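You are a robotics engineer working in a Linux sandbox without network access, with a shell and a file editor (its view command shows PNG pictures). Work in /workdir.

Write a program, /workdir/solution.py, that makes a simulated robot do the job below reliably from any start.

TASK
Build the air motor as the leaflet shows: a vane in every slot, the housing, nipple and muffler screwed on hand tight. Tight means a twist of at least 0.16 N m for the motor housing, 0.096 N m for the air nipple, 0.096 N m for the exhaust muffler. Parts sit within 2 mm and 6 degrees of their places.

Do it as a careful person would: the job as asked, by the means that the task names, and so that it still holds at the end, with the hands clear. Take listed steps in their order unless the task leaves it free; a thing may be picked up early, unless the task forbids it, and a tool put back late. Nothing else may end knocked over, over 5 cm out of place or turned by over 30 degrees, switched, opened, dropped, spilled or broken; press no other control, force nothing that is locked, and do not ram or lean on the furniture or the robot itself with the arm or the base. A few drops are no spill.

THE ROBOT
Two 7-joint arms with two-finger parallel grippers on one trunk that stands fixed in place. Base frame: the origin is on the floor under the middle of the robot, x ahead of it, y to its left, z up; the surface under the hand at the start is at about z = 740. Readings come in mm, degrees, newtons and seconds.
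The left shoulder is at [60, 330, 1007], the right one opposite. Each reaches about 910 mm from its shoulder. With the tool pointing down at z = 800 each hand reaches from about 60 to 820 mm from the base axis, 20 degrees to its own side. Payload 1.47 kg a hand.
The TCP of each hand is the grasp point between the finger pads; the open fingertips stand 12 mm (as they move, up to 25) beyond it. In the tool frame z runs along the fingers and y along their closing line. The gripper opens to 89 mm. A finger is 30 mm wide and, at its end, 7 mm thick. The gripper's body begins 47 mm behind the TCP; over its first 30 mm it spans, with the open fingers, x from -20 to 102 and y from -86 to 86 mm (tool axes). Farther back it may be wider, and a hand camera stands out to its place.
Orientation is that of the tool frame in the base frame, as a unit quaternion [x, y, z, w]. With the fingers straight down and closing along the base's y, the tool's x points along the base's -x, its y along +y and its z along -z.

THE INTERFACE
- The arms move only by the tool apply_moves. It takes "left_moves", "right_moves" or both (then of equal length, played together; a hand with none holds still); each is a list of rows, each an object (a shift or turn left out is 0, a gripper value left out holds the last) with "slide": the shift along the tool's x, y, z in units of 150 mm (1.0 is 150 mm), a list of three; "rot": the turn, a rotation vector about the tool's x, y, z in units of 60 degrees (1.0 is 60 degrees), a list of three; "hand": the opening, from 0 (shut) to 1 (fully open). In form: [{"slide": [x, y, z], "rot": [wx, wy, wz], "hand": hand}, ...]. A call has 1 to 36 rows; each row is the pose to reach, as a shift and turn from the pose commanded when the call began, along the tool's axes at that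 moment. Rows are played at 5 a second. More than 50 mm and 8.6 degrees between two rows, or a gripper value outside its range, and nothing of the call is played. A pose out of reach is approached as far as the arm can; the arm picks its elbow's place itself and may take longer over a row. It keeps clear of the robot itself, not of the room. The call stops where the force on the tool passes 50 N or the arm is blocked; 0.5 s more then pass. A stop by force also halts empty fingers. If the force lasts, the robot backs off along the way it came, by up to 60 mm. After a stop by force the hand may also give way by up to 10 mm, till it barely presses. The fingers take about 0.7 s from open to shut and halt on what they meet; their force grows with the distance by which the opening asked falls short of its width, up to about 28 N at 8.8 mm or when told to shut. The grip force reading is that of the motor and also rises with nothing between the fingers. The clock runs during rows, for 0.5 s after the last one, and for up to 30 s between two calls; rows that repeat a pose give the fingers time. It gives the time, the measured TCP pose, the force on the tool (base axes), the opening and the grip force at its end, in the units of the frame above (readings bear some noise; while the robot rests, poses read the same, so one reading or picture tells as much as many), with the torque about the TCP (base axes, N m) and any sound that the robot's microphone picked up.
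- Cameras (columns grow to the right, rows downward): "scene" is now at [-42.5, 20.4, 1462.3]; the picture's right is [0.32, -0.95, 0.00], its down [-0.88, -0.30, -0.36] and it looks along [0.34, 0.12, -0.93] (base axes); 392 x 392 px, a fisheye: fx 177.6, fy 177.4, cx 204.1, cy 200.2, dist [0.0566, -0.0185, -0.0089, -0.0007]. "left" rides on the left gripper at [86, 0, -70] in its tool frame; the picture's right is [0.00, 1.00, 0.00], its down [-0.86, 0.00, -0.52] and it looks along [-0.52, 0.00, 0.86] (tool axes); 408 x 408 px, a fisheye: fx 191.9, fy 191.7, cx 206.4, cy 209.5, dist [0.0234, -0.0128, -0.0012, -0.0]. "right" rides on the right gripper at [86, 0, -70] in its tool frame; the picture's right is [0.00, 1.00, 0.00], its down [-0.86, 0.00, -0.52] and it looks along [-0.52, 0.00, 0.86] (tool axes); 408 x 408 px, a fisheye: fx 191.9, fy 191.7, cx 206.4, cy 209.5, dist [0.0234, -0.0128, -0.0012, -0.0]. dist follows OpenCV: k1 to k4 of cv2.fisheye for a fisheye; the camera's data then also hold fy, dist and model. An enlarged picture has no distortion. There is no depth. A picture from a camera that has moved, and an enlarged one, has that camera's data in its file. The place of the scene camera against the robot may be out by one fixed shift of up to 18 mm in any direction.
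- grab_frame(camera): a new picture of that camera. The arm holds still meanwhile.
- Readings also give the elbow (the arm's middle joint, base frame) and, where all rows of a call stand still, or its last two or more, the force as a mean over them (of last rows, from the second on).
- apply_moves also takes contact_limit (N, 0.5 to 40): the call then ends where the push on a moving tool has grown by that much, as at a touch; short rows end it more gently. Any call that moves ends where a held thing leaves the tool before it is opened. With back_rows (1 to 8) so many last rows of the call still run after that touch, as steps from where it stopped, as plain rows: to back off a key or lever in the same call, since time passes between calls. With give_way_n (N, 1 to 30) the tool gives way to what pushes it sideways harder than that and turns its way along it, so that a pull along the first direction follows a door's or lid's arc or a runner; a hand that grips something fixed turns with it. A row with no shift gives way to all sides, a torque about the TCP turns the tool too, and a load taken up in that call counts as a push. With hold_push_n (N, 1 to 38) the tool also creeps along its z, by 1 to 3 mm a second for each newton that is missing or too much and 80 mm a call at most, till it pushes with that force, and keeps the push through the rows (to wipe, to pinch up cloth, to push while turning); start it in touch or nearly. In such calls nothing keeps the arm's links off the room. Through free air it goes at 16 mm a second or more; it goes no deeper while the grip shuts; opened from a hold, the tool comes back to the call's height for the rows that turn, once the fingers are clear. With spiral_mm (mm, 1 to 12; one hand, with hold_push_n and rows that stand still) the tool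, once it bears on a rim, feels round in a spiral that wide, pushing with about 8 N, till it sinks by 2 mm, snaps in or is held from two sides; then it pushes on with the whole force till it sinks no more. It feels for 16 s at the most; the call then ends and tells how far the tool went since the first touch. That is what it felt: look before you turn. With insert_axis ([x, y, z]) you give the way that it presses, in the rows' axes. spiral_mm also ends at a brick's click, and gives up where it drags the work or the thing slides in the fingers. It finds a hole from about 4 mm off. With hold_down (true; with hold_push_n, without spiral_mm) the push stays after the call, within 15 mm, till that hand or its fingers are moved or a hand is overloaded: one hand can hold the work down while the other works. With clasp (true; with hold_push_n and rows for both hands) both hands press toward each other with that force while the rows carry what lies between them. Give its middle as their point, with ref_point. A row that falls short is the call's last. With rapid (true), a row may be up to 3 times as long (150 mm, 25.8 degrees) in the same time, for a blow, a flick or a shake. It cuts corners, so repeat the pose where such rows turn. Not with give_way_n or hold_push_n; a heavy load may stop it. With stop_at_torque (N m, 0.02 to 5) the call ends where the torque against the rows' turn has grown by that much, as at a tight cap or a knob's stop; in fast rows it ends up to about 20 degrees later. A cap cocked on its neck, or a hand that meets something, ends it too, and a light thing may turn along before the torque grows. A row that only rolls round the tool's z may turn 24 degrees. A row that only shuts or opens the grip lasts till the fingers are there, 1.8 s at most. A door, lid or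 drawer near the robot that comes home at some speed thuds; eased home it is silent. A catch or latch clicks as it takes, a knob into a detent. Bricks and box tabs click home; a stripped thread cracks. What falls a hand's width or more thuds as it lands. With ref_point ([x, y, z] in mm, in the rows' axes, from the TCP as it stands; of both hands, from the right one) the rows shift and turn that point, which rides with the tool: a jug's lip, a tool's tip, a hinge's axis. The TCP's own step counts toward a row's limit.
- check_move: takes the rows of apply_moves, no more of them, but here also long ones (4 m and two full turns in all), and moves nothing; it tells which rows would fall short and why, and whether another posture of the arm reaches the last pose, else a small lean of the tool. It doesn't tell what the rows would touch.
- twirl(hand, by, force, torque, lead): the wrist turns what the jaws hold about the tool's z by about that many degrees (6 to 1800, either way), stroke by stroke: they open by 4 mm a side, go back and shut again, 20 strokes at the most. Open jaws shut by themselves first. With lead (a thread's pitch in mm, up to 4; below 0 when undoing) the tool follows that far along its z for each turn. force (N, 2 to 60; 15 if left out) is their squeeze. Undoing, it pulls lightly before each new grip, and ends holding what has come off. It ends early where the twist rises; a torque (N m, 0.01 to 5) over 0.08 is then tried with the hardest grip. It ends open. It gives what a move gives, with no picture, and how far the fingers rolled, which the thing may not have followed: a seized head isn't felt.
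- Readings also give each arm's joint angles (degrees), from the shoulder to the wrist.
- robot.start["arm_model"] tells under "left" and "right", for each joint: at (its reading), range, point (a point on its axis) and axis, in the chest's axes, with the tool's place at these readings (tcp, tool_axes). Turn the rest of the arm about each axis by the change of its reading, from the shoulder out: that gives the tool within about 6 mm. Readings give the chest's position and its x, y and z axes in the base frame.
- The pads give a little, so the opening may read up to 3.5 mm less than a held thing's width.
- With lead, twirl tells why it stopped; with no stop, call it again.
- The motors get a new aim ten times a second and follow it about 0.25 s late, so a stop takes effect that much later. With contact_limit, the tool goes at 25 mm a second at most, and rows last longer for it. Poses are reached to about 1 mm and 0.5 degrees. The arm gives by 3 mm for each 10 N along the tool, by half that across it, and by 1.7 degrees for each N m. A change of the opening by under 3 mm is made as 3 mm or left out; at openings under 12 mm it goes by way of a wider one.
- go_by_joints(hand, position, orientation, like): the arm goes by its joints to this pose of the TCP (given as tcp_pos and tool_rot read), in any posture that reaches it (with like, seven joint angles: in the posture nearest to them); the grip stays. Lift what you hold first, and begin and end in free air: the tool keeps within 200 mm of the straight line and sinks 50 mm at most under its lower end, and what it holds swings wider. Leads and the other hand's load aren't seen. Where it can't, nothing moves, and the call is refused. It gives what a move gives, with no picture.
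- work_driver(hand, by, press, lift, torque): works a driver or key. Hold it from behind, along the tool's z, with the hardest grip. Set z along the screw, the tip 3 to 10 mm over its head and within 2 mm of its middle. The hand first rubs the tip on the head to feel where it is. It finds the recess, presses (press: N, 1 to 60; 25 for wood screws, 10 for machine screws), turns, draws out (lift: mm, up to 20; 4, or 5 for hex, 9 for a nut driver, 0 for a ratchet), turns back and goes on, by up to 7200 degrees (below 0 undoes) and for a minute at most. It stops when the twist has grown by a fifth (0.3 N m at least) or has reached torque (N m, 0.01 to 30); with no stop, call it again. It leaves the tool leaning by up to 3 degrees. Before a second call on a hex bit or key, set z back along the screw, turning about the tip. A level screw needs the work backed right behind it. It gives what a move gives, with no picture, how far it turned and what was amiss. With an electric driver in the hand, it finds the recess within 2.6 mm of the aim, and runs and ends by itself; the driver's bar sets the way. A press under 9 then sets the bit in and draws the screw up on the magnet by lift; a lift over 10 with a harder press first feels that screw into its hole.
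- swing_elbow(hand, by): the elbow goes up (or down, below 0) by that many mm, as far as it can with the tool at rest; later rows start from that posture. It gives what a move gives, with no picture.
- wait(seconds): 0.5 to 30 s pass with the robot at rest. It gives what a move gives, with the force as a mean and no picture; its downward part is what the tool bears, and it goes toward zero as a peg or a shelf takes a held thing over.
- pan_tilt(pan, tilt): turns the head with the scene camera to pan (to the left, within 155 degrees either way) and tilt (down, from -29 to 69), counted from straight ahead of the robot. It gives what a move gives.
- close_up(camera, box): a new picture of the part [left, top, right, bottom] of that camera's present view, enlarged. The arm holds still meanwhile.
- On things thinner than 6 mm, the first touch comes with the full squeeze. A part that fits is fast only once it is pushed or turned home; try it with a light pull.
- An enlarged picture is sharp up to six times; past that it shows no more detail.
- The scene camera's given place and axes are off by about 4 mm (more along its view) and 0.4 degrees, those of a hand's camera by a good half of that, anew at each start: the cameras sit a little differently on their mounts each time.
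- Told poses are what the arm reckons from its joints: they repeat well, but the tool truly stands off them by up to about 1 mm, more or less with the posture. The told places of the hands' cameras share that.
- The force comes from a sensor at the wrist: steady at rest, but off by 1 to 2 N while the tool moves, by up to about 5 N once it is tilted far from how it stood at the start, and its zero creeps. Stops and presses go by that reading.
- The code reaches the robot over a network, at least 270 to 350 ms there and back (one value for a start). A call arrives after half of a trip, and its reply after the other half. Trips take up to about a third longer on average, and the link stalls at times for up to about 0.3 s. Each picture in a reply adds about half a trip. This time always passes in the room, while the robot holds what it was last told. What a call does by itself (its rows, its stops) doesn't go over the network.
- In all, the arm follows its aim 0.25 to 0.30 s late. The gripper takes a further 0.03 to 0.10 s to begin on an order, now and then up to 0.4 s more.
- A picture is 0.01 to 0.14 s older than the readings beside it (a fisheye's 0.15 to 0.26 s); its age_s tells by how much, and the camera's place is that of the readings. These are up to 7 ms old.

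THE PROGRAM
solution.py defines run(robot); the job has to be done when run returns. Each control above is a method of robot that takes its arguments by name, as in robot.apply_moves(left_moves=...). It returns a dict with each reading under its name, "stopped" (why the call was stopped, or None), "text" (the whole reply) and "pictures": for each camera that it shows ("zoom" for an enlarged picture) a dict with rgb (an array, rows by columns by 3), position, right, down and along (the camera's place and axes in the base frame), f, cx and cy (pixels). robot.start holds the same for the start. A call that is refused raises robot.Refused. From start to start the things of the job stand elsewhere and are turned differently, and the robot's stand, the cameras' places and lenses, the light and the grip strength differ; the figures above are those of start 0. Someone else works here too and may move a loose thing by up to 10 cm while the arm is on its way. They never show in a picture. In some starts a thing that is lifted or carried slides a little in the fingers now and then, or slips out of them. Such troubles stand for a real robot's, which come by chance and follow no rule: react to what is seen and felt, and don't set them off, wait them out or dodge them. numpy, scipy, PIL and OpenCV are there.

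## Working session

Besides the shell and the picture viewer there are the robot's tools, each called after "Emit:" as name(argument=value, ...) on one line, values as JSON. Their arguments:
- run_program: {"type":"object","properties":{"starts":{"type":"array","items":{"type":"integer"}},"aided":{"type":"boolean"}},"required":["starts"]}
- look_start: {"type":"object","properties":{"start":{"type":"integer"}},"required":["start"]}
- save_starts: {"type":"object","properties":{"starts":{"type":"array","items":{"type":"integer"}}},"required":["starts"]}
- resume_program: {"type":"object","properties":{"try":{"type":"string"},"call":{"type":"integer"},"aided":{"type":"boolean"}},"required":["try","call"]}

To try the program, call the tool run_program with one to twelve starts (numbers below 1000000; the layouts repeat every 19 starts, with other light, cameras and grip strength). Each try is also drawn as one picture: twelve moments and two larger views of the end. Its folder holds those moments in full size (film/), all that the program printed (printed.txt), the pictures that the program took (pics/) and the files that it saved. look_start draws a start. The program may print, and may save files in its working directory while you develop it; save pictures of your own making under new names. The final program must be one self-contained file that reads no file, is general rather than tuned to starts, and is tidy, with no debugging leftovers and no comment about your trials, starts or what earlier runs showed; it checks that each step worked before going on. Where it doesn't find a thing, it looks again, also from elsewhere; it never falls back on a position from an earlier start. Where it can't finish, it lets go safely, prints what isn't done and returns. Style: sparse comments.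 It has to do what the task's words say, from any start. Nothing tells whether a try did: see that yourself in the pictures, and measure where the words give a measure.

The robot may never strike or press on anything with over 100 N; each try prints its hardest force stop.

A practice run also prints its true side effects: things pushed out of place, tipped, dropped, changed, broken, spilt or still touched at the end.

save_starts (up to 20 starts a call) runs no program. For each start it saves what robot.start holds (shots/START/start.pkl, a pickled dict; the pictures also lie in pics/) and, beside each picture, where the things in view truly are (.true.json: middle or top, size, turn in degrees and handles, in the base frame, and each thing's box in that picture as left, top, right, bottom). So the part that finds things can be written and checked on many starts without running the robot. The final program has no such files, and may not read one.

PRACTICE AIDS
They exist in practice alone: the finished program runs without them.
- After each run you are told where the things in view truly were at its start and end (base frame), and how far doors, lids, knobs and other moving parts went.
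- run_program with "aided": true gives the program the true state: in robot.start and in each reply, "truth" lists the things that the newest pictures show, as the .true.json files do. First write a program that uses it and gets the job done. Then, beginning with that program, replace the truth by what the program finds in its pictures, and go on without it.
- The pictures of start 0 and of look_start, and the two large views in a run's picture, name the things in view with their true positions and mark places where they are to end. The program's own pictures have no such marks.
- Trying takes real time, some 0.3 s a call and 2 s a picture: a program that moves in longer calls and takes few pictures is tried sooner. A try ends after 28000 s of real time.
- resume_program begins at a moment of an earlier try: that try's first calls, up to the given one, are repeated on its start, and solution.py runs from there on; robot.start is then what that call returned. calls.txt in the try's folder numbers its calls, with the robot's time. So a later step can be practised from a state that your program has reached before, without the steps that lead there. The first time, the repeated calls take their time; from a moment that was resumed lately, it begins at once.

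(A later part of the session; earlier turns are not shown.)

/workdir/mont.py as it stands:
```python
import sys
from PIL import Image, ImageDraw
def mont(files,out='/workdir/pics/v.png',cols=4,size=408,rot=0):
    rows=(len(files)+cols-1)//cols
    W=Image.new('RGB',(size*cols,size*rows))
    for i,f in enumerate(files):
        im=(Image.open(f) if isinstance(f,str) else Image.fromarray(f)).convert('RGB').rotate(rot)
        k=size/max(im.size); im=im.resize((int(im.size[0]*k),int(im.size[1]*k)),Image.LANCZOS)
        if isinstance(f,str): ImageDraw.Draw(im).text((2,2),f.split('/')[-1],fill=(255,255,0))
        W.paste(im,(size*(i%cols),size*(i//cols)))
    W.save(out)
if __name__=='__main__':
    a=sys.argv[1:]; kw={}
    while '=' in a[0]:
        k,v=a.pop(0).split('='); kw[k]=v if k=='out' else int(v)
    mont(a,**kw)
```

```bash
cd /workdir && sed -n 71,115p runs/029_start41/log.txt | cut -c1-220; echo ...; sed -n 167,240p runs/029_start41/log.txt | cut -c1-220
```

```text
[118 226s] ===== 4 vane 1
[118 226s] STATE 
[118 226s] plan vane left [623.75 266.28 793.03] h0.2 z(-14.8,-0.0) [664.75 -76.33 837.80] h-179.3 z(14.9,0.1)
[122 239s] see vane 0.90 [609.58 264.74 743.89] h0.4 z(-0.2,0.1) d [-0.4  88.5   3.91] r [-0.1 -0.2  0.2]
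[124 243s] down off [ 0.1  -0.08  0.06] [-0.2  0.1  0.2] F [ 0.1  0.1 -0.1] 
[125 245s] grip off [ 0.1  -0.18  0.26] [-0.2  0.1  0.2] F [0.  0.  0.1] 3.2 
[126 245s] STOP stopped in row 4 (left hand): the held thing left the tool; the commanded pose is now the measured one
[126 247s] TROUBLE the left arm stopped on its way: stopped in row 4 (left hand): the held thing left the tool; the commanded pose is now the measured one
[133 256s] confirm vane 0.00 [602.34 293.99 741.71] h177.7 z(19.6,-0.8) d [ -6.08  28.84 -12.29] r [ 30.9  -0.6 175. ]
[137 271s] confirm vane 0.00 [602.70 292.39 745.00] h0.0 z(0.0,0.0) d [-5.2 27.3 -9. ] r [0. 0. 0.]
[142 289s] confirm vane 0.50 [730.95 -224.25 750.45] h-10.9 z(-10.3,-8.1) d [-1.01 -2.87 -1.55] r [  9.   -9.6 -10.1]
[143 289s] confirm vane 0.00 [699.52 -456.55 745.00] h-135.0 z(0.0,57.3) d [-28.6 -17.8  -7. ] r [-69.3 -69.3 -69.3]
[152 321s] inspect vane 0.20 [728.44 -225.73 753.24] h104.8 z(10.4,3.1) seed [ 730.95 -224.25  750.45]
[156 338s] confirm vane 0.00 [707.32 -191.51 755.48] h0.0 z(0.0,-56.4) d [-22.1   34.43   1.48] r [80.  0.  0.]
[157 338s] confirm vane 0.00 [700.82 -404.25 748.50] h-135.0 z(0.0,57.3) d [-28.6 -17.8  -5.5] r [-69.3 -69.3 -69.3]
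[158 338s] confirm vane 0.00 [708.62 -459.13 755.50] h180.0 z(0.0,57.3) d [-20.8 -23.    1.5] r [  0.  127.3 127.3]
[163 384s] confirm vane 0.62 [610.96 269.30 749.54] h124.4 z(-7.5,-18.5) d [ 5.49 -0.99 -4.46] r [  2.8 -24.6 121.2]
[172 406s] inspect vane 0.49 [611.44 264.86 756.20] h0.8 z(-18.5,-0.0) seed [610.96 269.3  749.54]
[172 406s] plan vane left [586.06 264.70 802.63] h-179.2 z(18.5,0.0) [581.82 -69.10 792.14] h-179.4 z(-0.0,-0.0)
[175 426s] see vane 0.78 [611.25 265.04 756.14] h0.9 z(-18.8,-0.8) d [-0.19  0.18 -0.06] r [ 0.7 -0.3  0.4]
[177 430s] down off [0.22 0.2  0.16] [-0.3 -0.   0. ] F [ 0.2 -0.1 -0.1] 
[178 431s] grip off [0.12 0.3  0.16] [-0.3 -0.   0. ] F [ 0.1  0.  -0.1] 0.0 
[178 431s] TROUBLE the fingers missed the vane
[179 432s] plan vane left [585.60 264.17 802.42] h-179.1 z(18.8,0.8) [581.82 -68.77 792.14] h178.5 z(-0.0,-0.0)
[182 438s] see vane 0.79 [611.31 264.88 756.09] h1.2 z(-18.9,-1.0) d [ 0.06 -0.16 -0.06] r [ 0.1 -0.1  0.4]
[184 442s] down off [ 0.75  0.19 -0.25] [-0.2  0.1  0. ] F [0.1 0.  0.1] 
[186 445s] grip off [-0.15  0.29 -0.15] [-0.2  0.1  0. ] F [0.1 0.3 0. ] 0.0 
[186 445s] TROUBLE the fingers missed the vane
[187 446s] plan vane left [596.30 230.20 793.03] h-179.8 z(14.8,0.0) [664.75 -76.33 837.80] h-179.3 z(14.9,0.1)
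[190 452s] see vane 0.92 [610.75 229.02 743.90] h0.2 z(0.1,-0.3) d [ 0.67 52.78  3.92] r [0.3 0.1 0. ]
[192 456s] down off [0.41 0.2  0.16] [ 0.2  0.1 -0.3] F [ 0.3 -0.1  0. ] 
[193 458s] grip off [0.41 0.2  0.16] [0.2 0.1 0.3] F [ 0.3  0.1 -0.1] 3.2 
[196 463s] held vane 0.69 [678.20 -76.78 837.19] h1.8 z(-0.4,0.8) d [-0.35  0.13  0.04] r [ 0.2 -0.3 -1.2]
[197 463s] see manifold 0.96 [693.51 -76.03 739.88] h90.1 z(-0.2,0.0) d [ 0.63  0.05 -0.12] r [ 0.  -0.1 -0.1]
[198 463s] see rotor 0.91 [694.58 -76.06 766.48] h-59.5 z(-0.2,0.0) d [-0.05 -1.16 26.6 ] r [ 0.  -0.  -0.1]
[198 463s] align off [-1.58 -0.23  0.71] [-0.8 -0.2  1.3] F [ 0.4  0.3 -0.3] 1.58 
[201 468s] see manifold 0.96 [693.42 -75.18 739.95] h90.2 z(-0.2,0.0) d [-0.08  0.84  0.07] r [ 0. -0.  0.]
[202 468s] see rotor 0.92 [694.24 -75.31 766.56] h-59.5 z(-0.2,0.0) d [-0.14 -0.92 26.6 ] r [ 0. -0. -0.]
[202 468s] align off [ 0.14 -0.27  0.26] [0.1 0.1 0.3] F [0.4 0.3 0. ] 0.1 
[203 474s] lower off [-0.17  0.23  0.45] [-0.  -0.1 -0.2] F [-1.7  0.6  0.2] 20.58 
[206 477s] see manifold 0.96 [693.44 -75.44 739.96] h90.1 z(-0.2,0.0) d [ 0.02 -0.26  0.01] r [ 0. -0. -0.]
[207 477s] see rotor 0.81 [694.50 -75.47 766.56] h-60.0 z(-0.2,-0.0) d [-0.03 -1.16 26.6 ] r [ 0.  -0.  -0.4]
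[208 477s] see vane 0.65 [679.65 -75.36 774.21] h0.6 z(-0.3,0.1) d [ -7.51 -12.77   7.71] r [-0.1 -0.   0.6]
[208 477s] SEAT vane 7.71 7.6
[208 477s] ===== 5 vane 2
...
[269 589s] ===== 7 vane 4
[269 589s] STATE 
[269 589s] plan vane right [601.39 122.22 796.03] h-179.8 z(0.0,-0.0) [704.94 -94.88 835.67] h-59.7 z(-0.1,-0.1)
[273 604s] see vane 0.90 [610.26 121.05 743.90] h-0.2 z(0.2,-0.2) d [ -0.13 -55.19   3.91] r [ 0.2  0.2 -0.4]
[275 609s] down off [-0.13 -0.12 -0.14] [-0.1  0.3 -0.1] F [-0.3  0.2 -0.4] 
[276 610s] grip off [-0.13 -0.22 -0.04] [ 0.   0.3 -0.1] F [-0.3 -0.1 -0.3] 3.2 
[278 612s] SOUND ['heard: thud']
[278 612s] STOP stopped in row 34 (right hand): the held thing left the tool; the commanded pose is now the measured one
[278 620s] TROUBLE the right arm stopped on its way: stopped in row 34 (right hand): the held thing left the tool; the commanded pose is now the measured one
[285 629s] confirm vane 0.83 [655.68 -19.74 739.33] h88.3 z(-9.1,-51.7) d [ 3.5  24.26 -0.67] r [ 44.6 -56.4  73.2]
[294 653s] inspect vane 0.73 [649.91 -54.05 745.82] h118.3 z(8.4,56.7) seed [655.68 -19.74 739.33]
[294 653s] TROUBLE no hand can bring the vane to its place
[299 674s] confirm vane 0.80 [651.15 -52.51 738.01] h-105.4 z(5.5,49.1) d [-2.37 -6.23 -1.99] r [-48.3 -46.8 -90.7]
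[308 699s] inspect vane 0.56 [651.71 -44.25 745.72] h104.2 z(8.4,56.7) seed [651.15 -52.51 738.01]
[308 699s] TROUBLE no hand can bring the vane to its place
[313 717s] confirm vane 0.80 [651.17 -52.94 738.79] h-105.5 z(5.8,49.8) d [-2.71 -7.31 -1.21] r [-49.7 -47.8 -90.1]
[322 741s] inspect vane 0.71 [650.16 -54.08 746.08] h78.9 z(8.3,56.7) seed [651.17 -52.94 738.79]
[322 741s] plan vane right [619.49 86.27 796.03] h0.2 z(0.0,-0.0) [716.46 -74.74 835.64] h0.3 z(-0.1,-0.1)
[325 760s] see vane 0.89 [610.03 84.74 743.91] h0.2 z(-0.0,0.2) d [ -0.47 -91.5    3.92] r [-0.2 -0.   0. ]
[327 765s] down off [-0.02 -0.14 -0.05] [ 0.1  0.2 -0.1] F [-0.1  0.  -0.4] 
[328 766s] grip off [ 0.08 -0.14  0.05] [ 0.1  0.2 -0.1] F [-0.2 -0.1 -0.5] 2.8 
[331 772s] held vane 0.64 [700.77 -86.49 836.43] h-60.3 z(0.2,0.2) d [-0.52 -0.52  0.05] r [-0.2 -0.1  0.6]
[332 772s] see manifold 0.97 [692.06 -75.61 739.44] h90.3 z(0.0,0.1) d [-0.51 -0.13 -0.38] r [ 0. -0.  0.]
[333 772s] see rotor 0.82 [692.77 -75.39 766.04] h-60.3 z(0.0,0.1) d [ 0.19 -0.69 26.6 ] r [ 0.  -0.  -0.6]
[333 772s] align off [0.81 1.71 0.39] [-0.1  0.2  0. ] F [-0.2 -0.1 -0.3] 1.73 
[336 777s] see manifold 0.96 [692.38 -75.57 739.77] h90.2 z(0.0,0.0) d [0.32 0.04 0.33] r [ 0. -0. -0.]
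[337 777s] see rotor 0.71 [693.08 -75.50 766.37] h-62.0 z(0.1,0.0) d [ 0.05 -0.67 26.6 ] r [ 0.   0.  -1.7]
[337 777s] align off [0.63 0.7  0.17] [-0.1  0.1  1.7] F [-0.3  0.1 -0.5] 0.52 
[339 780s] see manifold 0.96 [692.46 -75.53 739.83] h90.2 z(0.0,0.0) d [0.08 0.04 0.06] r [ 0.  -0.  -0.1]
[340 780s] see rotor 0.81 [692.85 -75.35 766.44] h-60.9 z(0.0,0.0) d [ 0.17 -0.38 26.61] r [-0.  -0.   1.1]
[340 780s] align off [ 0.   -0.8   0.01] [ 0.4 -0.  -0.9] F [-0.1  0.  -0.3] 0.41 
[341 785s] lower off [-0.04  0.17  1.31] [-0.2  0.2  0.1] F [-0.4 -0.3  1.7] 16.4 
[344 789s] see manifold 0.98 [692.19 -75.57 739.76] h90.2 z(0.0,0.0) d [-0.26 -0.04 -0.07] r [-0.  -0.   0.1]
[345 789s] see rotor 0.70 [692.13 -75.06 766.36] h-60.7 z(0.0,0.0) d [ 0.51  0.07 26.6 ] r [ 0.  -0.   0.2]
[346 789s] see vane 0.78 [698.56 -88.07 774.54] h-61.5 z(0.9,-0.5) d [14.5  -0.77  8.17] r [ 0.5  0.9 -0.8]
[346 789s] SEAT vane 8.17 7.6
[346 789s] ===== 8 vane 5
[346 789s] STATE 
[346 789s] plan vane left [585.62 263.74 802.33] h-178.8 z(18.9,1.0) [581.82 -68.72 792.14] h178.2 z(-0.0,0.0)
[350 804s] see vane 0.78 [611.11 264.69 756.05] h1.4 z(-18.8,-1.1) d [-0.2  -0.19 -0.03] r [0.  0.1 0.2]
[352 808s] down off [-0.15  0.45  0.19] [-0.   0.1  0.3] F [0.1 0.4 0.1] 
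[353 809s] grip off [-0.15  0.25  0.29] [-0.1  0.1 -0.1] F [0.2 0.4 0.2] 0.0 
[353 809s] TROUBLE the fingers missed the vane
[355 812s] plan vane left [585.52 263.44 802.35] h-178.6 z(18.8,1.1) [581.83 -68.71 792.14] h178.1 z(-0.0,0.0)
[358 817s] see vane 0.77 [610.49 264.54 755.99] h1.8 z(-18.2,-1.2) d [-0.62 -0.15 -0.06] r [-0.   0.6  0.4]
[360 821s] down off [ 0.02 -0.44 -0.15] [-0.  -0.1  0. ] F [0.2 0.4 0. ] 
[361 823s] grip off [ 0.12 -0.54  0.05] [-0.  -0.1  0. ] F [0.2 0.4 0.1] 0.0 
[361 823s] TROUBLE the fingers missed the vane
[363 825s] TROUBLE no hand can bring the vane to its place
[370 838s] confirm vane 0.82 [656.54 -21.25 737.40] h89.1 z(-9.7,-49.6) d [ 2.73 24.85 -2.6 ] r [ 40.6 -53.7  74.9]
[379 859s] inspect vane 0.55 [654.74 -21.00 737.58] h81.0 z(-6.8,-49.2) seed [656.54 -21.25 737.4 ]
[379 859s] TROUBLE no hand can bring the vane to its place
[384 875s] confirm vane 0.80 [650.98 -52.08 741.57] h-104.4 z(5.2,47.9) d [-1.87 -5.95  1.57] r [-46.4 -45.  -91.2]
[393 896s] inspect vane 0.75 [655.49 -18.94 745.83] h113.5 z(-8.7,-56.6) seed [650.98 -52.08 741.57]
[393 896s] plan vane left [585.40 263.17 802.56] h-178.2 z(18.2,1.2) [581.83 -68.71 792.14] h178.1 z(-0.0,-0.0)
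[397 919s] see vane 0.76 [610.10 264.65 755.94] h1.9 z(-17.6,-1.3) d [-0.39  0.11 -0.05] r [0.1 0.6 0.1]
[399 923s] down off [ 0.41  0.56 -0.77] [-0.1  0.  -0.1] F [0.7 0.5 0. ] 
[402 927s] grip off [-0.09  0.86 -0.07] [-0.1  0.  -0.1] F [ 0.3  0.4 -0.1] 0.0 
[402 927s] TROUBLE the fingers missed the vane
[403 929s] plan vane left [585.50 263.20 802.77] h-178.1 z(17.6,1.3) [581.83 -68.66 792.14] h177.8 z(-0.0,-0.0)
[406 934s] see vane 0.74 [610.33 264.60 755.93] h1.8 z(-17.4,-1.5) d [ 0.23 -0.05 -0.01] r [ 0.2  0.2 -0. ]
[408 938s] down off [-0.4  -0.31  0.13] [ 0.4 -0.2  0. ] F [0.3 0.5 0.2] 
[409 939s] grip off [-0.3  -0.31  0.23] [ 0.4 -0.2  0. ] F [0.5 0.4 0.3] 0.0 
[409 939s] TROUBLE the fingers missed the vane
[410 940s] TROUBLE no hand can bring the vane to its place
[416 952s] confirm vane 0.81 [656.33 -21.10 736.91] h88.3 z(-9.4,-49.6) d [ 4.03 24.14 -3.09] r [ 40.8 -53.1  74.8]
[425 973s] inspect vane 0.65 [650.56 -53.76 745.58] h-128.7 z(7.5,56.8) seed [656.33 -21.1  736.91]
[425 973s] TROUBLE no hand can bring the vane to its place
```

```bash
cd /workdir && r=runs/029_start39; q=runs/029_start41; ls $q/o1[5-9]*.jpg | tr '\n' ' '; python3 mont.py cols=3 size=480 $r/o125.jpg $r/o197.jpg $r/o169.jpg $q/o175.jpg $q/o163.jpg $q/o285.jpg
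```

```text
runs/029_start41/o152.jpg runs/029_start41/o155.jpg runs/029_start41/o156.jpg runs/029_start41/o157.jpg runs/029_start41/o158.jpg runs/029_start41/o162.jpg runs/029_start41/o163.jpg runs/029_start41/o172.jpg runs/029_start41/o175.jpg runs/029_start41/o182.jpg runs/029_start41/o190.jpg runs/029_start41/o196.jpg runs/029_start41/o197.jpg runs/029_start41/o198.jpg 
```

View /workdir/pics/v.png

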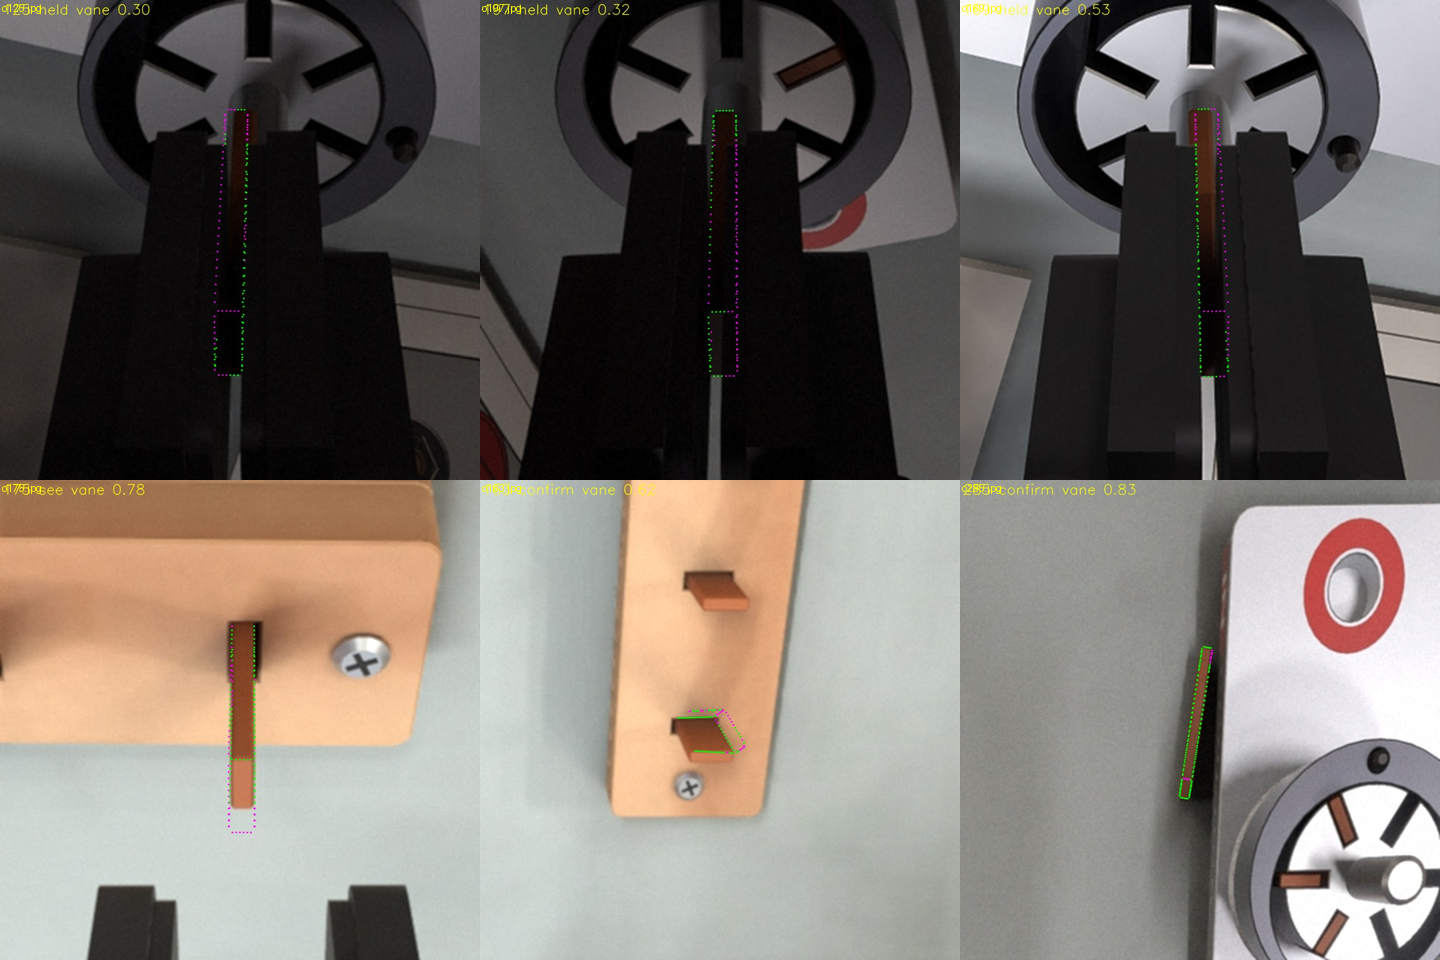

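```bash
cd /workdir && for s in 45 48 40 44; do echo "== $s"; awk '/===== 11 /{f=1} /===== 12 /{f=0} f' runs/029_start$s/log.txt | grep -v "see manifold\|STATE" | head -48 | cut -c1-150; done
```

```text
== 45
[243 426s] ===== 11 second bearing
[243 426s] plan bearing right [629.95 -138.47 793.00] h45.0 z(-0.0,0.0) [490.99 158.85 769.02] h130.2 z(0.0,-0.0)
[247 439s] see bearing 0.67 [629.87 -138.91 764.01] h0.0 z(0.0,0.0) d [ -0.08 -13.95  24.03] r [-0.  0. -0.]
[250 445s] touch off [ 0.73 -0.08 -0.26] [-0.1  0.1 -0. ] F [-0.4 -0.2 -0.3] stopped in row 7 (right hand): the force on the tool changed by as much a
[254 451s] down off [0.33 0.52 0.43] [-0.1  0.1 -0. ] F [ 0.  -0.3 -0.4] 
[256 453s] grip off [0.33 0.62 0.53] [-0.1  0.1 -0. ] F [ 0.1 -0.3 -0.2] 25.5 
[259 460s] slid 0.94 0.94
[259 460s] held bearing 0.94 [489.46 159.25 775.22] h85.2 z(-0.4,0.0) d [ 0.81 -0.04 -0.37] r [ 0.  -0.1  0. ]
[261 465s] lower off [0.06 0.4  3.52] [-0.1  0.  -0. ] F [ 0.1  0.  -0.7] -0.48 stopped in row 13 (right hand): the force on the tool changed by as mu
[263 468s] plan bearing left [490.99 158.85 769.02] h175.2 z(0.0,-0.0) [620.00 129.97 850.16] h180.0 z(0.1,-0.1)
[267 479s] see bearing 0.82 [491.75 158.67 740.04] h85.2 z(-0.0,-0.0) d [ 0.76 -0.19  0.04] r [ 0. -0.  0.]
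[270 485s] touch off [-0.15 -0.37  0.21] [ 0.   0.2 -0.4] F [ 0.1 -0.2  0.8] stopped in row 6 (left hand): the force on the tool changed by as much as
[274 491s] down off [ 0.55 -0.07  0.33] [ 0.1 -0.2  0.2] F [ 0.3 -0.3  0.8] 
[276 494s] grip off [ 0.55 -0.07  0.33] [0.  0.3 0.2] F [0.2 0.2 1.1] 26.0 
[279 502s] slid 0.83 0.86
[279 502s] held bearing 0.83 [620.28 130.42 866.13] h-105.0 z(-0.2,0.2) d [ 0.45 -0.03 -0.48] r [0.1 0.  0. ]
[280 502s] align off [0.09 0.48 1.48] [-0.1 -0.1 -0. ] F [ 0.1 -0.2  0.4] 0.43 
[282 505s] slid 0.85 0.86
[282 505s] held bearing 0.85 [620.48 129.66 851.28] h-105.0 z(-0.3,0.2) d [ 0.21  0.01 -0.25] r [0.1 0.1 0. ]
[283 505s] align off [ 0.48 -0.04  0.44] [-0.1 -0.2 -0. ] F [0.4 0.  0.6] 0.59 
[284 511s] lower off [ 0.31 -0.21  3.54] [-0.1 -0.4 -0. ] F [0.9 0.4 4.9] 82.75 
[286 513s] slid 0.85 0.85
[286 513s] held bearing 0.85 [619.45 129.91 853.57] h-105.0 z(1.6,-0.2) d [ 0.21  0.   -0.29] r [ 0.  -1.6 -0. ]
[287 513s] align off [ 0.4  -0.25  2.62] [ 0.2  1.8 -0. ] F [ 0.3 -0.2  0.6] 0.49 
[289 516s] align off [ 0.03 -0.07  0.63] [0.3 0.2 0. ] F [ 0.5 -0.3  0.5] 0.09 
[290 521s] lower off [ 0.04 -0.33  3.33] [0.3 0.3 0. ] F [0.3 0.1 1. ] 82.52 stopped in row 18 (left hand): the force on the tool changed by as much a
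[292 523s] slid 0.87 0.87
[292 523s] held bearing 0.87 [619.40 130.04 851.12] h-105.0 z(-3.2,0.8) d [-0.26 -0.    0.  ] r [0.1 2.9 0. ]
[293 523s] align off [-1.46  0.61  0.1 ] [-0.8 -3.   0. ] F [ 0.3 -0.2  0.8] 0.24 
[295 526s] align off [-0.05  0.45  0.07] [-0.2 -0.1 -0. ] F [ 0.3 -0.4  0.1] 0.37 
[296 531s] lower off [ 0.44 -0.12  2.17] [-0.2 -0.1 -0. ] F [-1.1 -0.4  4.2] 81.38 
[300 534s] see bearing 0.88 [620.43 129.87 817.57] h-105.0 z(-0.6,0.3) d [ 0.13 -0.6  77.84] r [-0.3 -0.4  0. ]
[300 534s] SEAT bearing 77.84 76.0
[305 545s] down off [ 0.76 -0.67  0.81] [-0.1  0.  -0.3] F [-2.9  0.9  8.9] 
[308 547s] see bearing 0.88 [620.71 129.97 817.36] h-105.0 z(-0.4,0.2) d [ 0.05 -0.61 77.6 ] r [-0.2 -0.2  0. ]
[308 547s] SEAT bearing 77.6 76.0
[308 547s] TROUBLE the bearing is not on its seat
[319 562s] inspect bearing 0.00 [620.11 129.92 821.75] h-105.0 z(-0.2,0.1) seed [620.11 129.92 821.75]
[323 572s] confirm bearing 0.00 [619.04 131.93 827.34] h0.0 z(0.0,-14.8) d [-11.82   1.04  19.34] r [15.  0.  0.]
[327 578s] confirm bearing 0.65 [611.54 127.27 839.40] h-160.6 z(-1.6,15.0) d [-14.12 -11.15  31.4 ] r [  -1.5  -21.5 -158.8]
[336 591s] inspect bearing 0.00 [611.54 127.27 839.40] h-160.6 z(-1.6,15.0) seed [611.54 127.27 839.4 ]
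[344 608s] confirm bearing 0.00 [618.59 131.93 828.60] h-60.0 z(-12.8,-7.4) d [-0.58  7.9  -3.4 ] r [ 13.6  -7.9 -59.6]
[352 623s] confirm bearing 0.72 [616.15 125.64 846.54] h-150.8 z(-13.0,25.8) d [-11.18 -12.07  38.54] r [   8.4  -39.9 -145.9]
[356 628s] confirm bearing 0.64 [589.48 129.48 829.00] h-134.2 z(-41.1,39.9) d [-28.4    3.79  13.  ] r [  42.5 -100.6 -100. ]
[365 642s] inspect bearing 0.48 [587.25 141.29 788.66] h90.2 z(57.3,0.2) seed [589.48 129.48 829.  ]
[369 651s] confirm bearing 0.69 [589.17 137.58 825.72] h91.5 z(50.2,2.6) d [-30.92   7.66  85.72] r [45.2 50.3 80.4]
[378 664s] inspect bearing 0.36 [587.96 127.61 787.52] h-89.3 z(-57.3,-0.7) seed [589.17 137.58 825.72]
[386 681s] confirm bearing 0.72 [614.17 133.25 824.96] h100.0 z(2.1,4.7) d [-13.83  -0.93  16.96] r [-1.7  5.7 99.9]
== 48
[347 616s] ===== 11 second bearing
[347 616s] plan bearing right [679.72 -138.92 793.00] h-105.2 z(-0.0,0.0) [541.86 127.95 769.02] h-51.3 z(0.0,0.0)
[351 630s] see bearing 0.85 [679.73 -138.88 764.00] h-0.3 z(0.0,-0.0) d [  0.02 -13.46  24.01] r [ 0.  -0.  -0.2]
[354 636s] touch off [ 0.16 -0.02 -0.25] [0.  0.2 0.1] F [ 0.  -0.2  0.6] stopped in row 8 (right hand): the force on the tool changed by as much as w
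[358 643s] down off [0.26 0.18 0.03] [-0.5 -0.1  0.1] F [ 0.2 -0.2  0.2] 
[360 645s] grip off [0.26 0.18 0.13] [-0.5 -0.1  0.1] F [ 0.2 -0.2  0.2] 25.8 
[363 651s] slid 0.84 0.85
[363 651s] held bearing 0.84 [542.60 128.44 776.02] h53.3 z(0.1,-0.3) d [ 0.05  0.03 -0.37] r [ 0.1 -0.   0. ]
[365 656s] lower off [0.77 0.46 3.72] [ 0.2 -0.4  0.2] F [ 0.2 -0.2  0.4] -0.28 stopped in row 13 (right hand): the force on the tool changed by as mu
[367 660s] plan bearing left [541.86 127.95 769.02] h-141.3 z(0.0,0.0) [669.77 129.35 849.77] h-135.1 z(0.3,0.0)
[371 671s] see bearing 0.75 [543.28 128.54 740.02] h53.7 z(-0.0,-0.0) d [1.42 0.59 0.02] r [ 0. -0. -0.]
[374 677s] touch off [ 0.22 -0.34 -0.17] [ 0.1  0.  -0. ] F [ 0.6 -0.1  0.8] stopped in row 7 (left hand): the force on the tool changed by as much as
[378 683s] down off [-0.08  0.16 -0.07] [ 0.  0. -0.] F [ 0.5 -0.1  0.4] 
[380 686s] grip off [-0.08  0.16  0.13] [-0.  0.  0.] F [0.7 0.  0.7] 25.8 
[383 693s] slid 0.85 0.88
[383 693s] held bearing 0.85 [669.08 129.96 865.46] h164.8 z(-0.2,-0.2) d [ 0.19 -0.01 -0.61] r [-0.  -0.2 -0. ]
[384 693s] align off [-0.2   0.04  0.71] [0.1 0.2 0. ] F [ 0.6 -0.4  0.1] 0.31 
[386 696s] slid 0.88 0.88
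[386 696s] held bearing 0.88 [669.73 129.70 850.75] h164.8 z(-0.4,-0.1) d [ 0.28  0.01 -0.29] r [-0.   0.2 -0. ]
[387 696s] align off [ 0.15 -0.02  0.21] [0. 0. 0.] F [0.2 0.  0.2] 0.15 
[388 702s] lower off [ 0.65 -0.05  2.91] [-0.  -0.2  0. ] F [ 1.6 -0.4  2.1] 82.11 
[390 704s] slid 0.87 0.87
[390 704s] held bearing 0.87 [668.44 130.39 854.09] h164.8 z(-0.6,1.1) d [-0.35  0.01 -0.34] r [-0.9  0.7  0. ]
[391 704s] align off [-1.01  1.03  3.32] [-1.1 -0.2 -0. ] F [ 0.3 -0.3  0.1] 1.02 
[392 710s] lower off [ 0.28 -0.31  3.02] [-0.1 -0.1 -0. ] F [ 0.3 -0.4  0.8] 82.22 stopped in row 19 (left hand): the force on the tool changed by as 
[396 713s] see bearing 0.86 [669.78 129.88 822.61] h164.8 z(-1.0,0.2) d [-0.1  -0.03 82.95] r [-0.3 -0.6 -0. ]
[396 713s] SEAT bearing 82.95 76.0
[401 723s] down off [0.37 0.71 6.91] [-0.1 -0.3 -0.2] F [ 0.2 -0.1  1.3] stopped in row 14 (left hand): the force on the tool changed by as much as wa
[404 726s] see bearing 0.88 [669.62 129.54 822.12] h164.8 z(-0.5,0.2) d [ 0.02 -0.04 82.69] r [-0.3 -0.1 -0. ]
[404 726s] SEAT bearing 82.69 76.0
[404 726s] TROUBLE the bearing is not on its seat
[415 740s] inspect bearing 0.00 [669.62 129.53 821.43] h164.8 z(-0.4,-0.1) seed [669.62 129.53 821.43]
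[419 748s] confirm bearing 0.00 [672.76 130.09 817.56] h-60.0 z(-12.8,-7.4) d [-7.97  0.52  9.56] r [ 13.6  -7.9 -59.6]
[423 754s] confirm bearing 0.74 [666.57 131.87 836.26] h-59.2 z(-26.3,-17.0) d [-9.42 10.09 28.26] r [ 30.8 -15.9 -57.9]
[432 767s] inspect bearing 0.00 [666.57 131.87 836.26] h-59.2 z(-26.3,-17.0) seed [666.57 131.87 836.26]
[440 784s] confirm bearing 0.00 [665.55 129.80 838.00] h100.0 z(0.0,0.0) d [-11.82  -7.39  30.  ] r [  0.   0. 100.]
[448 798s] confirm bearing 0.00 [666.04 129.16 835.56] h0.0 z(0.0,0.0) d [-11.82   7.39  27.56] r [0. 0. 0.]
[452 804s] confirm bearing 0.62 [639.68 129.12 826.57] h-135.2 z(-40.4,40.7) d [-29.22   5.25   6.57] r [  41.9 -101.7 -100.5]
[461 817s] inspect bearing 0.47 [626.79 115.73 751.19] h89.0 z(49.4,-0.1) seed [639.68 129.12 826.57]
[465 824s] confirm bearing 0.71 [639.04 126.14 821.98] h109.8 z(51.7,18.7) d [-30.55  -3.38  81.98] r [48.4 69.4 92.1]
[474 837s] inspect bearing 0.52 [629.05 124.94 769.73] h90.3 z(57.3,0.3) seed [639.04 126.14 821.98]
[482 854s] confirm bearing 0.00 [662.84 134.55 830.00] h-60.0 z(0.0,0.0) d [-10.34   1.48  16.  ] r [  0.   0. -60.]
[486 860s] confirm bearing 0.61 [639.54 124.77 818.70] h103.0 z(47.9,10.8) d [-30.05  -4.75  78.7 ] r [42.2 52.2 92.9]
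[489 866s] TROUBLE the bearing is not to be seen
[499 880s] inspect bearing 0.00 [669.62 129.53 821.43] h164.8 z(-0.4,-0.1) seed [669.62 129.53 821.43]
[503 888s] confirm bearing 0.00 [671.40 130.06 822.53] h-60.0 z(-12.8,-7.4) d [-9.44  1.99 14.53] r [ 13.6  -7.9 -59.6]
[507 893s] confirm bearing 0.00 [669.98 129.96 828.55] h-90.0 z(-28.6,-0.0) d [2.   5.91 2.55] r [ 23.5 -23.5 -87.8]
[515 908s] confirm bearing 0.00 [665.73 130.44 838.00] h100.0 z(0.0,0.0) d [-4.43  7.39  4.  ] r [  0.   0. 100.]
== 40
[360 640s] ===== 11 second bearing
[360 640s] plan bearing right [629.37 -289.19 793.00] h14.8 z(-0.0,0.0) [621.55 -19.72 850.27] h15.2 z(0.1,-0.1)
[364 653s] see bearing 0.80 [629.26 -289.03 764.03] h-0.2 z(0.0,-0.0) d [ -0.11 -13.35  24.04] r [-0.  0.  0.]
[367 660s] touch off [ 0.23 -0.37  0.12] [ 0.1  0.  -0.2] F [-0.4 -0.2  0.3] stopped in row 7 (right hand): the force on the tool changed by as much a
[371 666s] down off [-0.27  0.03  0.23] [0.1 0.  0.3] F [-0.4 -0.1 -0.1] 
[373 668s] grip off [-0.17  0.03  0.43] [ 0.  -0.1 -0.2] F [-0.3 -0.1  0. ] 25.9 
[376 674s] slid 0.89 0.89
[376 674s] held bearing 0.89 [621.27 -18.27 864.34] h30.1 z(0.1,0.2) d [ 0.58 -0.02 -0.29] r [ 0.1 -0.   0. ]
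[377 674s] align off [ 2.1   1.39 -0.45] [-0.1  0.2  0.3] F [-0.5 -0.3 -0.3] 2.4 
[380 678s] slid 0.9 0.9
[380 678s] held bearing 0.90 [619.24 -20.21 851.30] h30.1 z(-0.2,0.2) d [ 0.16 -0.   -0.16] r [0.  0.1 0. ]
[381 678s] align off [0.15 0.01 0.48] [-0.1 -0.1  0.3] F [-0.4 -0.2 -0.5] 0.23 
[382 684s] lower off [0.5  0.14 1.88] [-0.1 -0.3  0.3] F [-0.6 -0.9  4. ] 81.09 
[386 688s] see bearing 0.90 [619.18 -20.64 816.50] h29.8 z(0.6,0.3) d [-0.49  0.09 76.54] r [-0.2  0.6 -0. ]
[386 688s] SEAT bearing 76.54 76.0
== 44
[348 643s] ===== 11 second bearing
[348 643s] plan bearing right [579.36 -240.00 793.00] h44.8 z(-0.0,0.0) [569.68 29.50 850.13] h45.2 z(0.3,0.0)
[352 653s] see bearing 0.85 [579.85 -239.26 763.99] h-0.1 z(0.0,-0.0) d [  0.5  -12.76  24.01] r [0. 0. 0.]
[355 659s] touch off [ 0.34  0.27 -0.34] [-0.2 -0.1 -0.3] F [ 0.4 -0.2  0.4] stopped in row 7 (right hand): the force on the tool changed by as much a
[359 665s] down off [ 0.34 -0.03 -0.17] [0.1 0.  0.2] F [0.9 0.2 0.1] 
[361 668s] grip off [ 0.34 -0.03 -0.07] [ 0.1 -0.1 -0.3] F [ 0.6  0.2 -0.3] 25.6 
[364 674s] slid 0.84 0.85
[364 674s] held bearing 0.84 [569.11 28.98 865.83] h-14.7 z(-0.3,0.2) d [ 0.24  0.02 -0.28] r [-0.1  0.1 -0. ]
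[365 674s] align off [-0.65 -0.39  1.47] [-0.2  0.   0.5] F [ 0.4 -0.4 -0.7] 0.82 
[367 677s] slid 0.87 0.88
[367 677s] held bearing 0.87 [568.94 29.36 850.09] h-15.3 z(-0.2,-0.2) d [ 0.16  0.   -0.16] r [-0.1  0.1  0. ]
[368 677s] align off [-0.43 -0.22  0.06] [ 0.2  0.1 -0. ] F [ 0.3 -0.2 -0.3] 0.5 
[369 682s] lower off [0.31 0.18 2.26] [ 0.1 -0.  -0. ] F [-0.2 -1.3  3.4] 81.46 
[373 686s] see bearing 0.89 [570.82 30.05 816.87] h-15.3 z(0.4,0.6) d [ 0.39 -0.75 77.8 ] r [-0.5  0.7 -0. ]
[373 686s] SEAT bearing 77.8 76.0
[378 697s] down off [0.07 0.3  1.03] [-0.2 -0.1  0.2] F [ 0.9 -0.3  0.6] stopped in row 18 (right hand): the force on the tool changed by as much as w
[381 699s] see bearing 0.86 [569.84 29.64 816.03] h-15.1 z(0.4,-0.1) d [-0.08 -0.07 76.77] r [0.1 0.6 0. ]
[381 699s] SEAT bearing 76.77 76.0
```

```bash
cd /workdir && for s in 39 40 41 42 43 44 45 48; do echo "== $s"; awk '/===== 1 /{f=1} /===== 2 /{f=0} f' runs/029_start$s/log.txt | grep "held\|lower\|SEAT\|TROUBLE\|align" | head -24 | cut -c1-105; done
```

```text
== 39
[64 126s] held bearing 0.82 [520.99 -68.76 822.62] h179.8 z(0.2,0.1) d [ 0.87  0.01 -0.27] r [ 0.2 -0.2  
[65 126s] align off [0.78 2.34 0.72] [-0.1  0.2 -0.1] F [-0.4 -0.3 -0.2] 2.4 
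[68 131s] held bearing 0.72 [519.60 -70.45 779.18] h-179.9 z(-0.1,-0.3) d [ 0.2   0.02 -0.24] r [0.1 0.  
[69 131s] align off [-0.8  -0.17  0.03] [ 0.4 -0.1  0.2] F [ 0.  -0.2 -0.3] 0.74 
[70 135s] lower off [-0.09  0.25  1.53] [-0.2  0.1  0.2] F [0.  0.3 2.5] 30.52 
[74 139s] SEAT bearing 26.88 26.0
== 40
[67 132s] held bearing 0.93 [622.56 -21.67 821.98] h0.2 z(0.1,-0.2) d [ 0.29  0.03 -0.53] r [ 0.1 -0.3  0
[68 132s] align off [ 2.33 -2.06  0.18] [0.1 0.1 0.3] F [-0.2 -0.5 -0.1] 3.03 
[71 138s] held bearing 0.85 [620.67 -19.80 778.40] h-0.3 z(0.1,0.0) d [ 0.21 -0.   -0.22] r [0.  0.2 0. ]
[72 138s] align off [ 0.67  0.17 -0.52] [-0.1  0.1 -0.1] F [-0.1 -0.4 -0.1] 0.61 
[73 141s] lower off [0.66 0.35 4.08] [-0.1  0.1 -0.1] F [-0.2 -0.3 -0.2] 33.08 stopped in row 7 (right ha
[75 143s] held bearing 0.88 [619.43 -19.87 785.45] h-0.4 z(-0.7,-2.5) d [ 0.14 -0.04 -0.45] r [ 0.7 -2.5 
[76 143s] align off [-1.12 -1.2   6.2 ] [ 2.3 -0.6 -0.2] F [-0.1 -0.4 -0.2] 0.81 
[78 146s] align off [ 0.03 -0.16  0.65] [-0.3 -0.2 -0.2] F [-0.1 -0.6 -0.3] 0.33 
[79 149s] lower off [-0.3  -0.29  3.45] [ 0.  -0.2  0.1] F [ 0.  -0.4 -0.4] 32.44 stopped in row 9 (right
[81 151s] held bearing 0.79 [620.97 -19.00 779.86] h-0.2 z(-1.0,-2.1) d [ 0.04  0.02 -0.37] r [ 0.7 -2.  
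[82 151s] align off [ 0.23 -0.81  0.66] [ 2.  -0.9  0.1] F [-0.1 -0.5 -0.4] 0.66 
[84 153s] align off [-0.38  0.39  0.07] [-0.1 -0.1  0.1] F [-0.2 -0.6 -0.5] 0.48 
[85 156s] lower off [ 0.18 -0.35  4.07] [-0.1 -0.1  0.1] F [-0.2 -0.7  0.3] 33.08 stopped in row 7 (right
[87 158s] held bearing 0.83 [620.46 -20.46 778.82] h-0.2 z(-0.7,-3.1) d [ 0.29 -0.03 -0.36] r [ 0.4 -3.1 
[88 158s] align off [ 0.03 -1.26  0.19] [ 3.  -0.5 -0. ] F [-0.1 -0.4 -0.5] 0.27 
[90 160s] align off [ 0.37  0.1  -0.6 ] [ 0.2  0.1 -0.1] F [-0.1 -0.6 -0.7] 0.38 
[91 163s] lower off [0.53 0.27 5.4 ] [ 0.2  0.1 -0.1] F [-0.3 -1.   0.1] 34.39 stopped in row 7 (right ha
[93 165s] held bearing 0.83 [619.25 -20.05 779.10] h-0.4 z(-0.5,-0.6) d [-0.05 -0.03 -0.  ] r [ 0.4 -0.6 
[94 165s] align off [-0.43 -0.33  0.03] [ 0.4 -0.3 -0.1] F [-0.1 -0.5 -0.7] 0.34 
[95 168s] lower off [-0.07  0.33  5.93] [-0.1 -0.3 -0.1] F [-0.1 -0.6  0.1] 34.93 stopped in row 7 (right
[97 170s] held bearing 0.86 [620.26 -20.64 779.00] h-0.4 z(-0.4,-0.2) d [-0.04 -0.02  0.04] r [ 0.3 -0.1 
[98 170s] align off [-0.55 -0.81 -0.15] [-0.1 -0.1 -0.2] F [ 0.2 -0.5 -0.8] 0.98 
[99 173s] lower off [ 0.41 -0.15  5.85] [-0.1  0.   0.1] F [ 0.1 -0.5 -0.2] 34.86 stopped in row 6 (right
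[101 175s] held bearing 0.88 [620.07 -18.97 779.09] h-0.1 z(-0.5,-0.1) d [-0.02 -0.01  0.01] r [ 0.2 -0.1
== 41
[73 148s] held bearing 0.78 [692.00 -74.93 822.79] h-179.8 z(-0.3,-0.3) d [ 0.57  0.02 -0.24] r [-0.2  0.
[74 148s] align off [-0.62  0.61  0.95] [ 0.4 -0.2 -0. ] F [-0.1 -0.2 -0.5] 0.97 
[76 151s] held bearing 0.68 [692.03 -76.55 779.00] h-179.8 z(-0.2,0.1) d [ 0.12  0.   -0.12] r [-0.   0.1
[77 151s] align off [-0.43 -0.51  0.25] [-0.1 -0.1 -0. ] F [-0.1 -0.1 -0.3] 0.67 
[78 155s] lower off [-0.05  0.89  1.95] [ 0.  -0.2  0.1] F [0.4 1.8 2.5] 30.95 
[82 159s] SEAT bearing 26.29 26.0
== 42
[88 177s] held bearing 0.88 [549.22 127.55 823.25] h0.0 z(0.4,-0.8) d [ 0.92  0.05 -0.5 ] r [-0.4 -0.5 -0
[89 177s] align off [ 0.54 -1.28  1.41] [ 0.5  0.5 -0. ] F [ 0.5 -0.5  0. ] 1.05 
[91 181s] held bearing 0.85 [549.74 128.25 779.59] h0.2 z(0.3,-0.1) d [ 0.28 -0.03 -0.23] r [-0.3  0.3 -0
[92 181s] align off [ 0.68 -0.01  0.44] [-0.3  0.3  0. ] F [ 0.1 -0.6  0.2] 0.53 
[93 185s] lower off [ 0.07 -0.47  3.24] [ 0.2  0.  -0.1] F [0.1 0.  0.5] 32.24 stopped in row 9 (left han
[95 187s] held bearing 0.84 [549.34 128.56 785.30] h-0.0 z(-1.0,-0.9) d [-0.28 -0.05 -0.32] r [ 0.8 -0.4 
[96 187s] align off [-0.24 -0.23  6.23] [ 0.5 -0.9 -0.1] F [0.8 0.  0.2] 0.22 
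[97 191s] lower off [-0.05 -0.19  2.23] [-0.1 -0.3 -0.1] F [ 0.5 -0.2  0.9] 31.23 stopped in row 9 (left 
[101 195s] SEAT bearing 26.94 26.0
== 43
[72 138s] held bearing 0.93 [571.61 129.65 822.80] h-0.2 z(0.3,-0.4) d [ 0.51  0.03 -0.35] r [-0.2 -0.1 -
[73 138s] align off [ 2.12 -0.63  1.15] [ 0.3  0.3 -0.2] F [-0.1 -0.2 -0.3] 2.04 
[76 143s] held bearing 0.89 [569.62 129.59 779.16] h-0.2 z(0.2,0.2) d [ 0.15  0.01 -0.16] r [-0.1  0.1 -0
[77 143s] align off [-0.25  0.11  0.14] [-0.2  0.1 -0.1] F [ 0.1  0.1 -0.1] 0.32 
[78 147s] lower off [ 0.16 -0.3   1.44] [ 0.2 -0.1 -0.3] F [-1.2 -0.4  2.8] 30.44 
[82 151s] SEAT bearing 26.84 26.0
== 44
[58 107s] held bearing 0.86 [570.69 29.11 822.41] h-179.9 z(-0.3,-0.0) d [-0.32 -0.   -0.47] r [-0.2 -0.1
[59 107s] align off [ 0.25 -0.1   1.12] [ 0.  -0.3  0.4] F [ 0.2 -0.1 -0.8] 0.43 
[61 111s] held bearing 0.74 [570.26 29.74 778.83] h-179.9 z(-0.4,-0.0) d [ 0.24  0.06 -0.32] r [-0.1  0. 
[62 111s] align off [-0.05  0.42  0.07] [ 0.  -0.4  0.3] F [ 0.8  0.  -0.3] 0.45 
[63 115s] lower off [-0.24  0.81  1.87] [-0.2 -0.  -0.2] F [-0.4 -0.3  3.6] 30.87 
[67 119s] SEAT bearing 26.97 26.0
== 45
[52 93s] held bearing 0.93 [620.59 128.51 822.78] h-0.4 z(-0.4,-0.1) d [ 0.32 -0.02 -0.53] r [ 0.1 -0.   
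[53 93s] align off [ 0.18 -1.47  0.74] [ 0.1 -0.4 -0.4] F [ 0.1 -0.4  0.3] 1.45 
[56 98s] held bearing 0.87 [620.02 129.28 779.27] h0.1 z(0.1,-0.1) d [ 0.22  0.02 -0.29] r [-0.   0.1  0.
[57 98s] align off [-0.25 -0.69  0.42] [0.1 0.1 0.1] F [0.  0.  0.3] 0.7 
[58 102s] lower off [-0.05 -0.58  1.92] [0.1 0.1 0.3] F [-1.5  0.7  4.3] 30.92 
[62 106s] SEAT bearing 25.91 26.0
== 48
[67 122s] held bearing 0.89 [481.77 98.53 775.43] h53.6 z(0.1,-0.3) d [ 0.04  0.03 -0.58] r [ 0.2 -0.1  0
[69 127s] lower off [0.57 0.32 3.73] [-0.  -0.1 -0.2] F [ 0.  -0.5  0.3] -0.27 stopped in row 13 (right h
[89 171s] held bearing 0.92 [671.84 127.21 822.45] h-120.4 z(-0.2,0.0) d [ 0.21  0.01 -0.4 ] r [0.1 0.1 0
[90 171s] align off [ 1.56 -2.65  0.72] [ 0.  -0.2 -0.3] F [0.1 0.1 0. ] 3.13 
[93 176s] held bearing 0.87 [670.55 129.34 778.82] h-120.4 z(-0.3,0.2) d [ 0.16 -0.   -0.17] r [0.1 0.1 0
[94 176s] align off [ 0.18 -0.18  0.41] [-0.1 -0.3 -0.2] F [0.  0.  0.1] 0.41 
[95 179s] lower off [-0.21 -0.37  3.01] [-0.1  0.2 -0.2] F [-0.3  0.   0.6] 32.01 stopped in row 8 (left 
[97 181s] held bearing 0.77 [670.45 130.81 785.70] h-119.8 z(-0.3,-0.6) d [-0.51  0.02 -0.38] r [ 0.7 -0.
[98 181s] align off [0.15 0.66 6.88] [ 0.6 -0.3  0.3] F [0.2 0.4 0.1] 1.0 
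[99 185s] lower off [-0.04 -0.35  2.98] [ 0.1 -0.5  0.2] F [-0.2  0.2  1. ] 31.98 stopped in row 11 (left
[103 189s] SEAT bearing None 26.0
[107 193s] SEAT bearing 28.63 26.0
[115 206s] SEAT bearing 27.13 26.0
```

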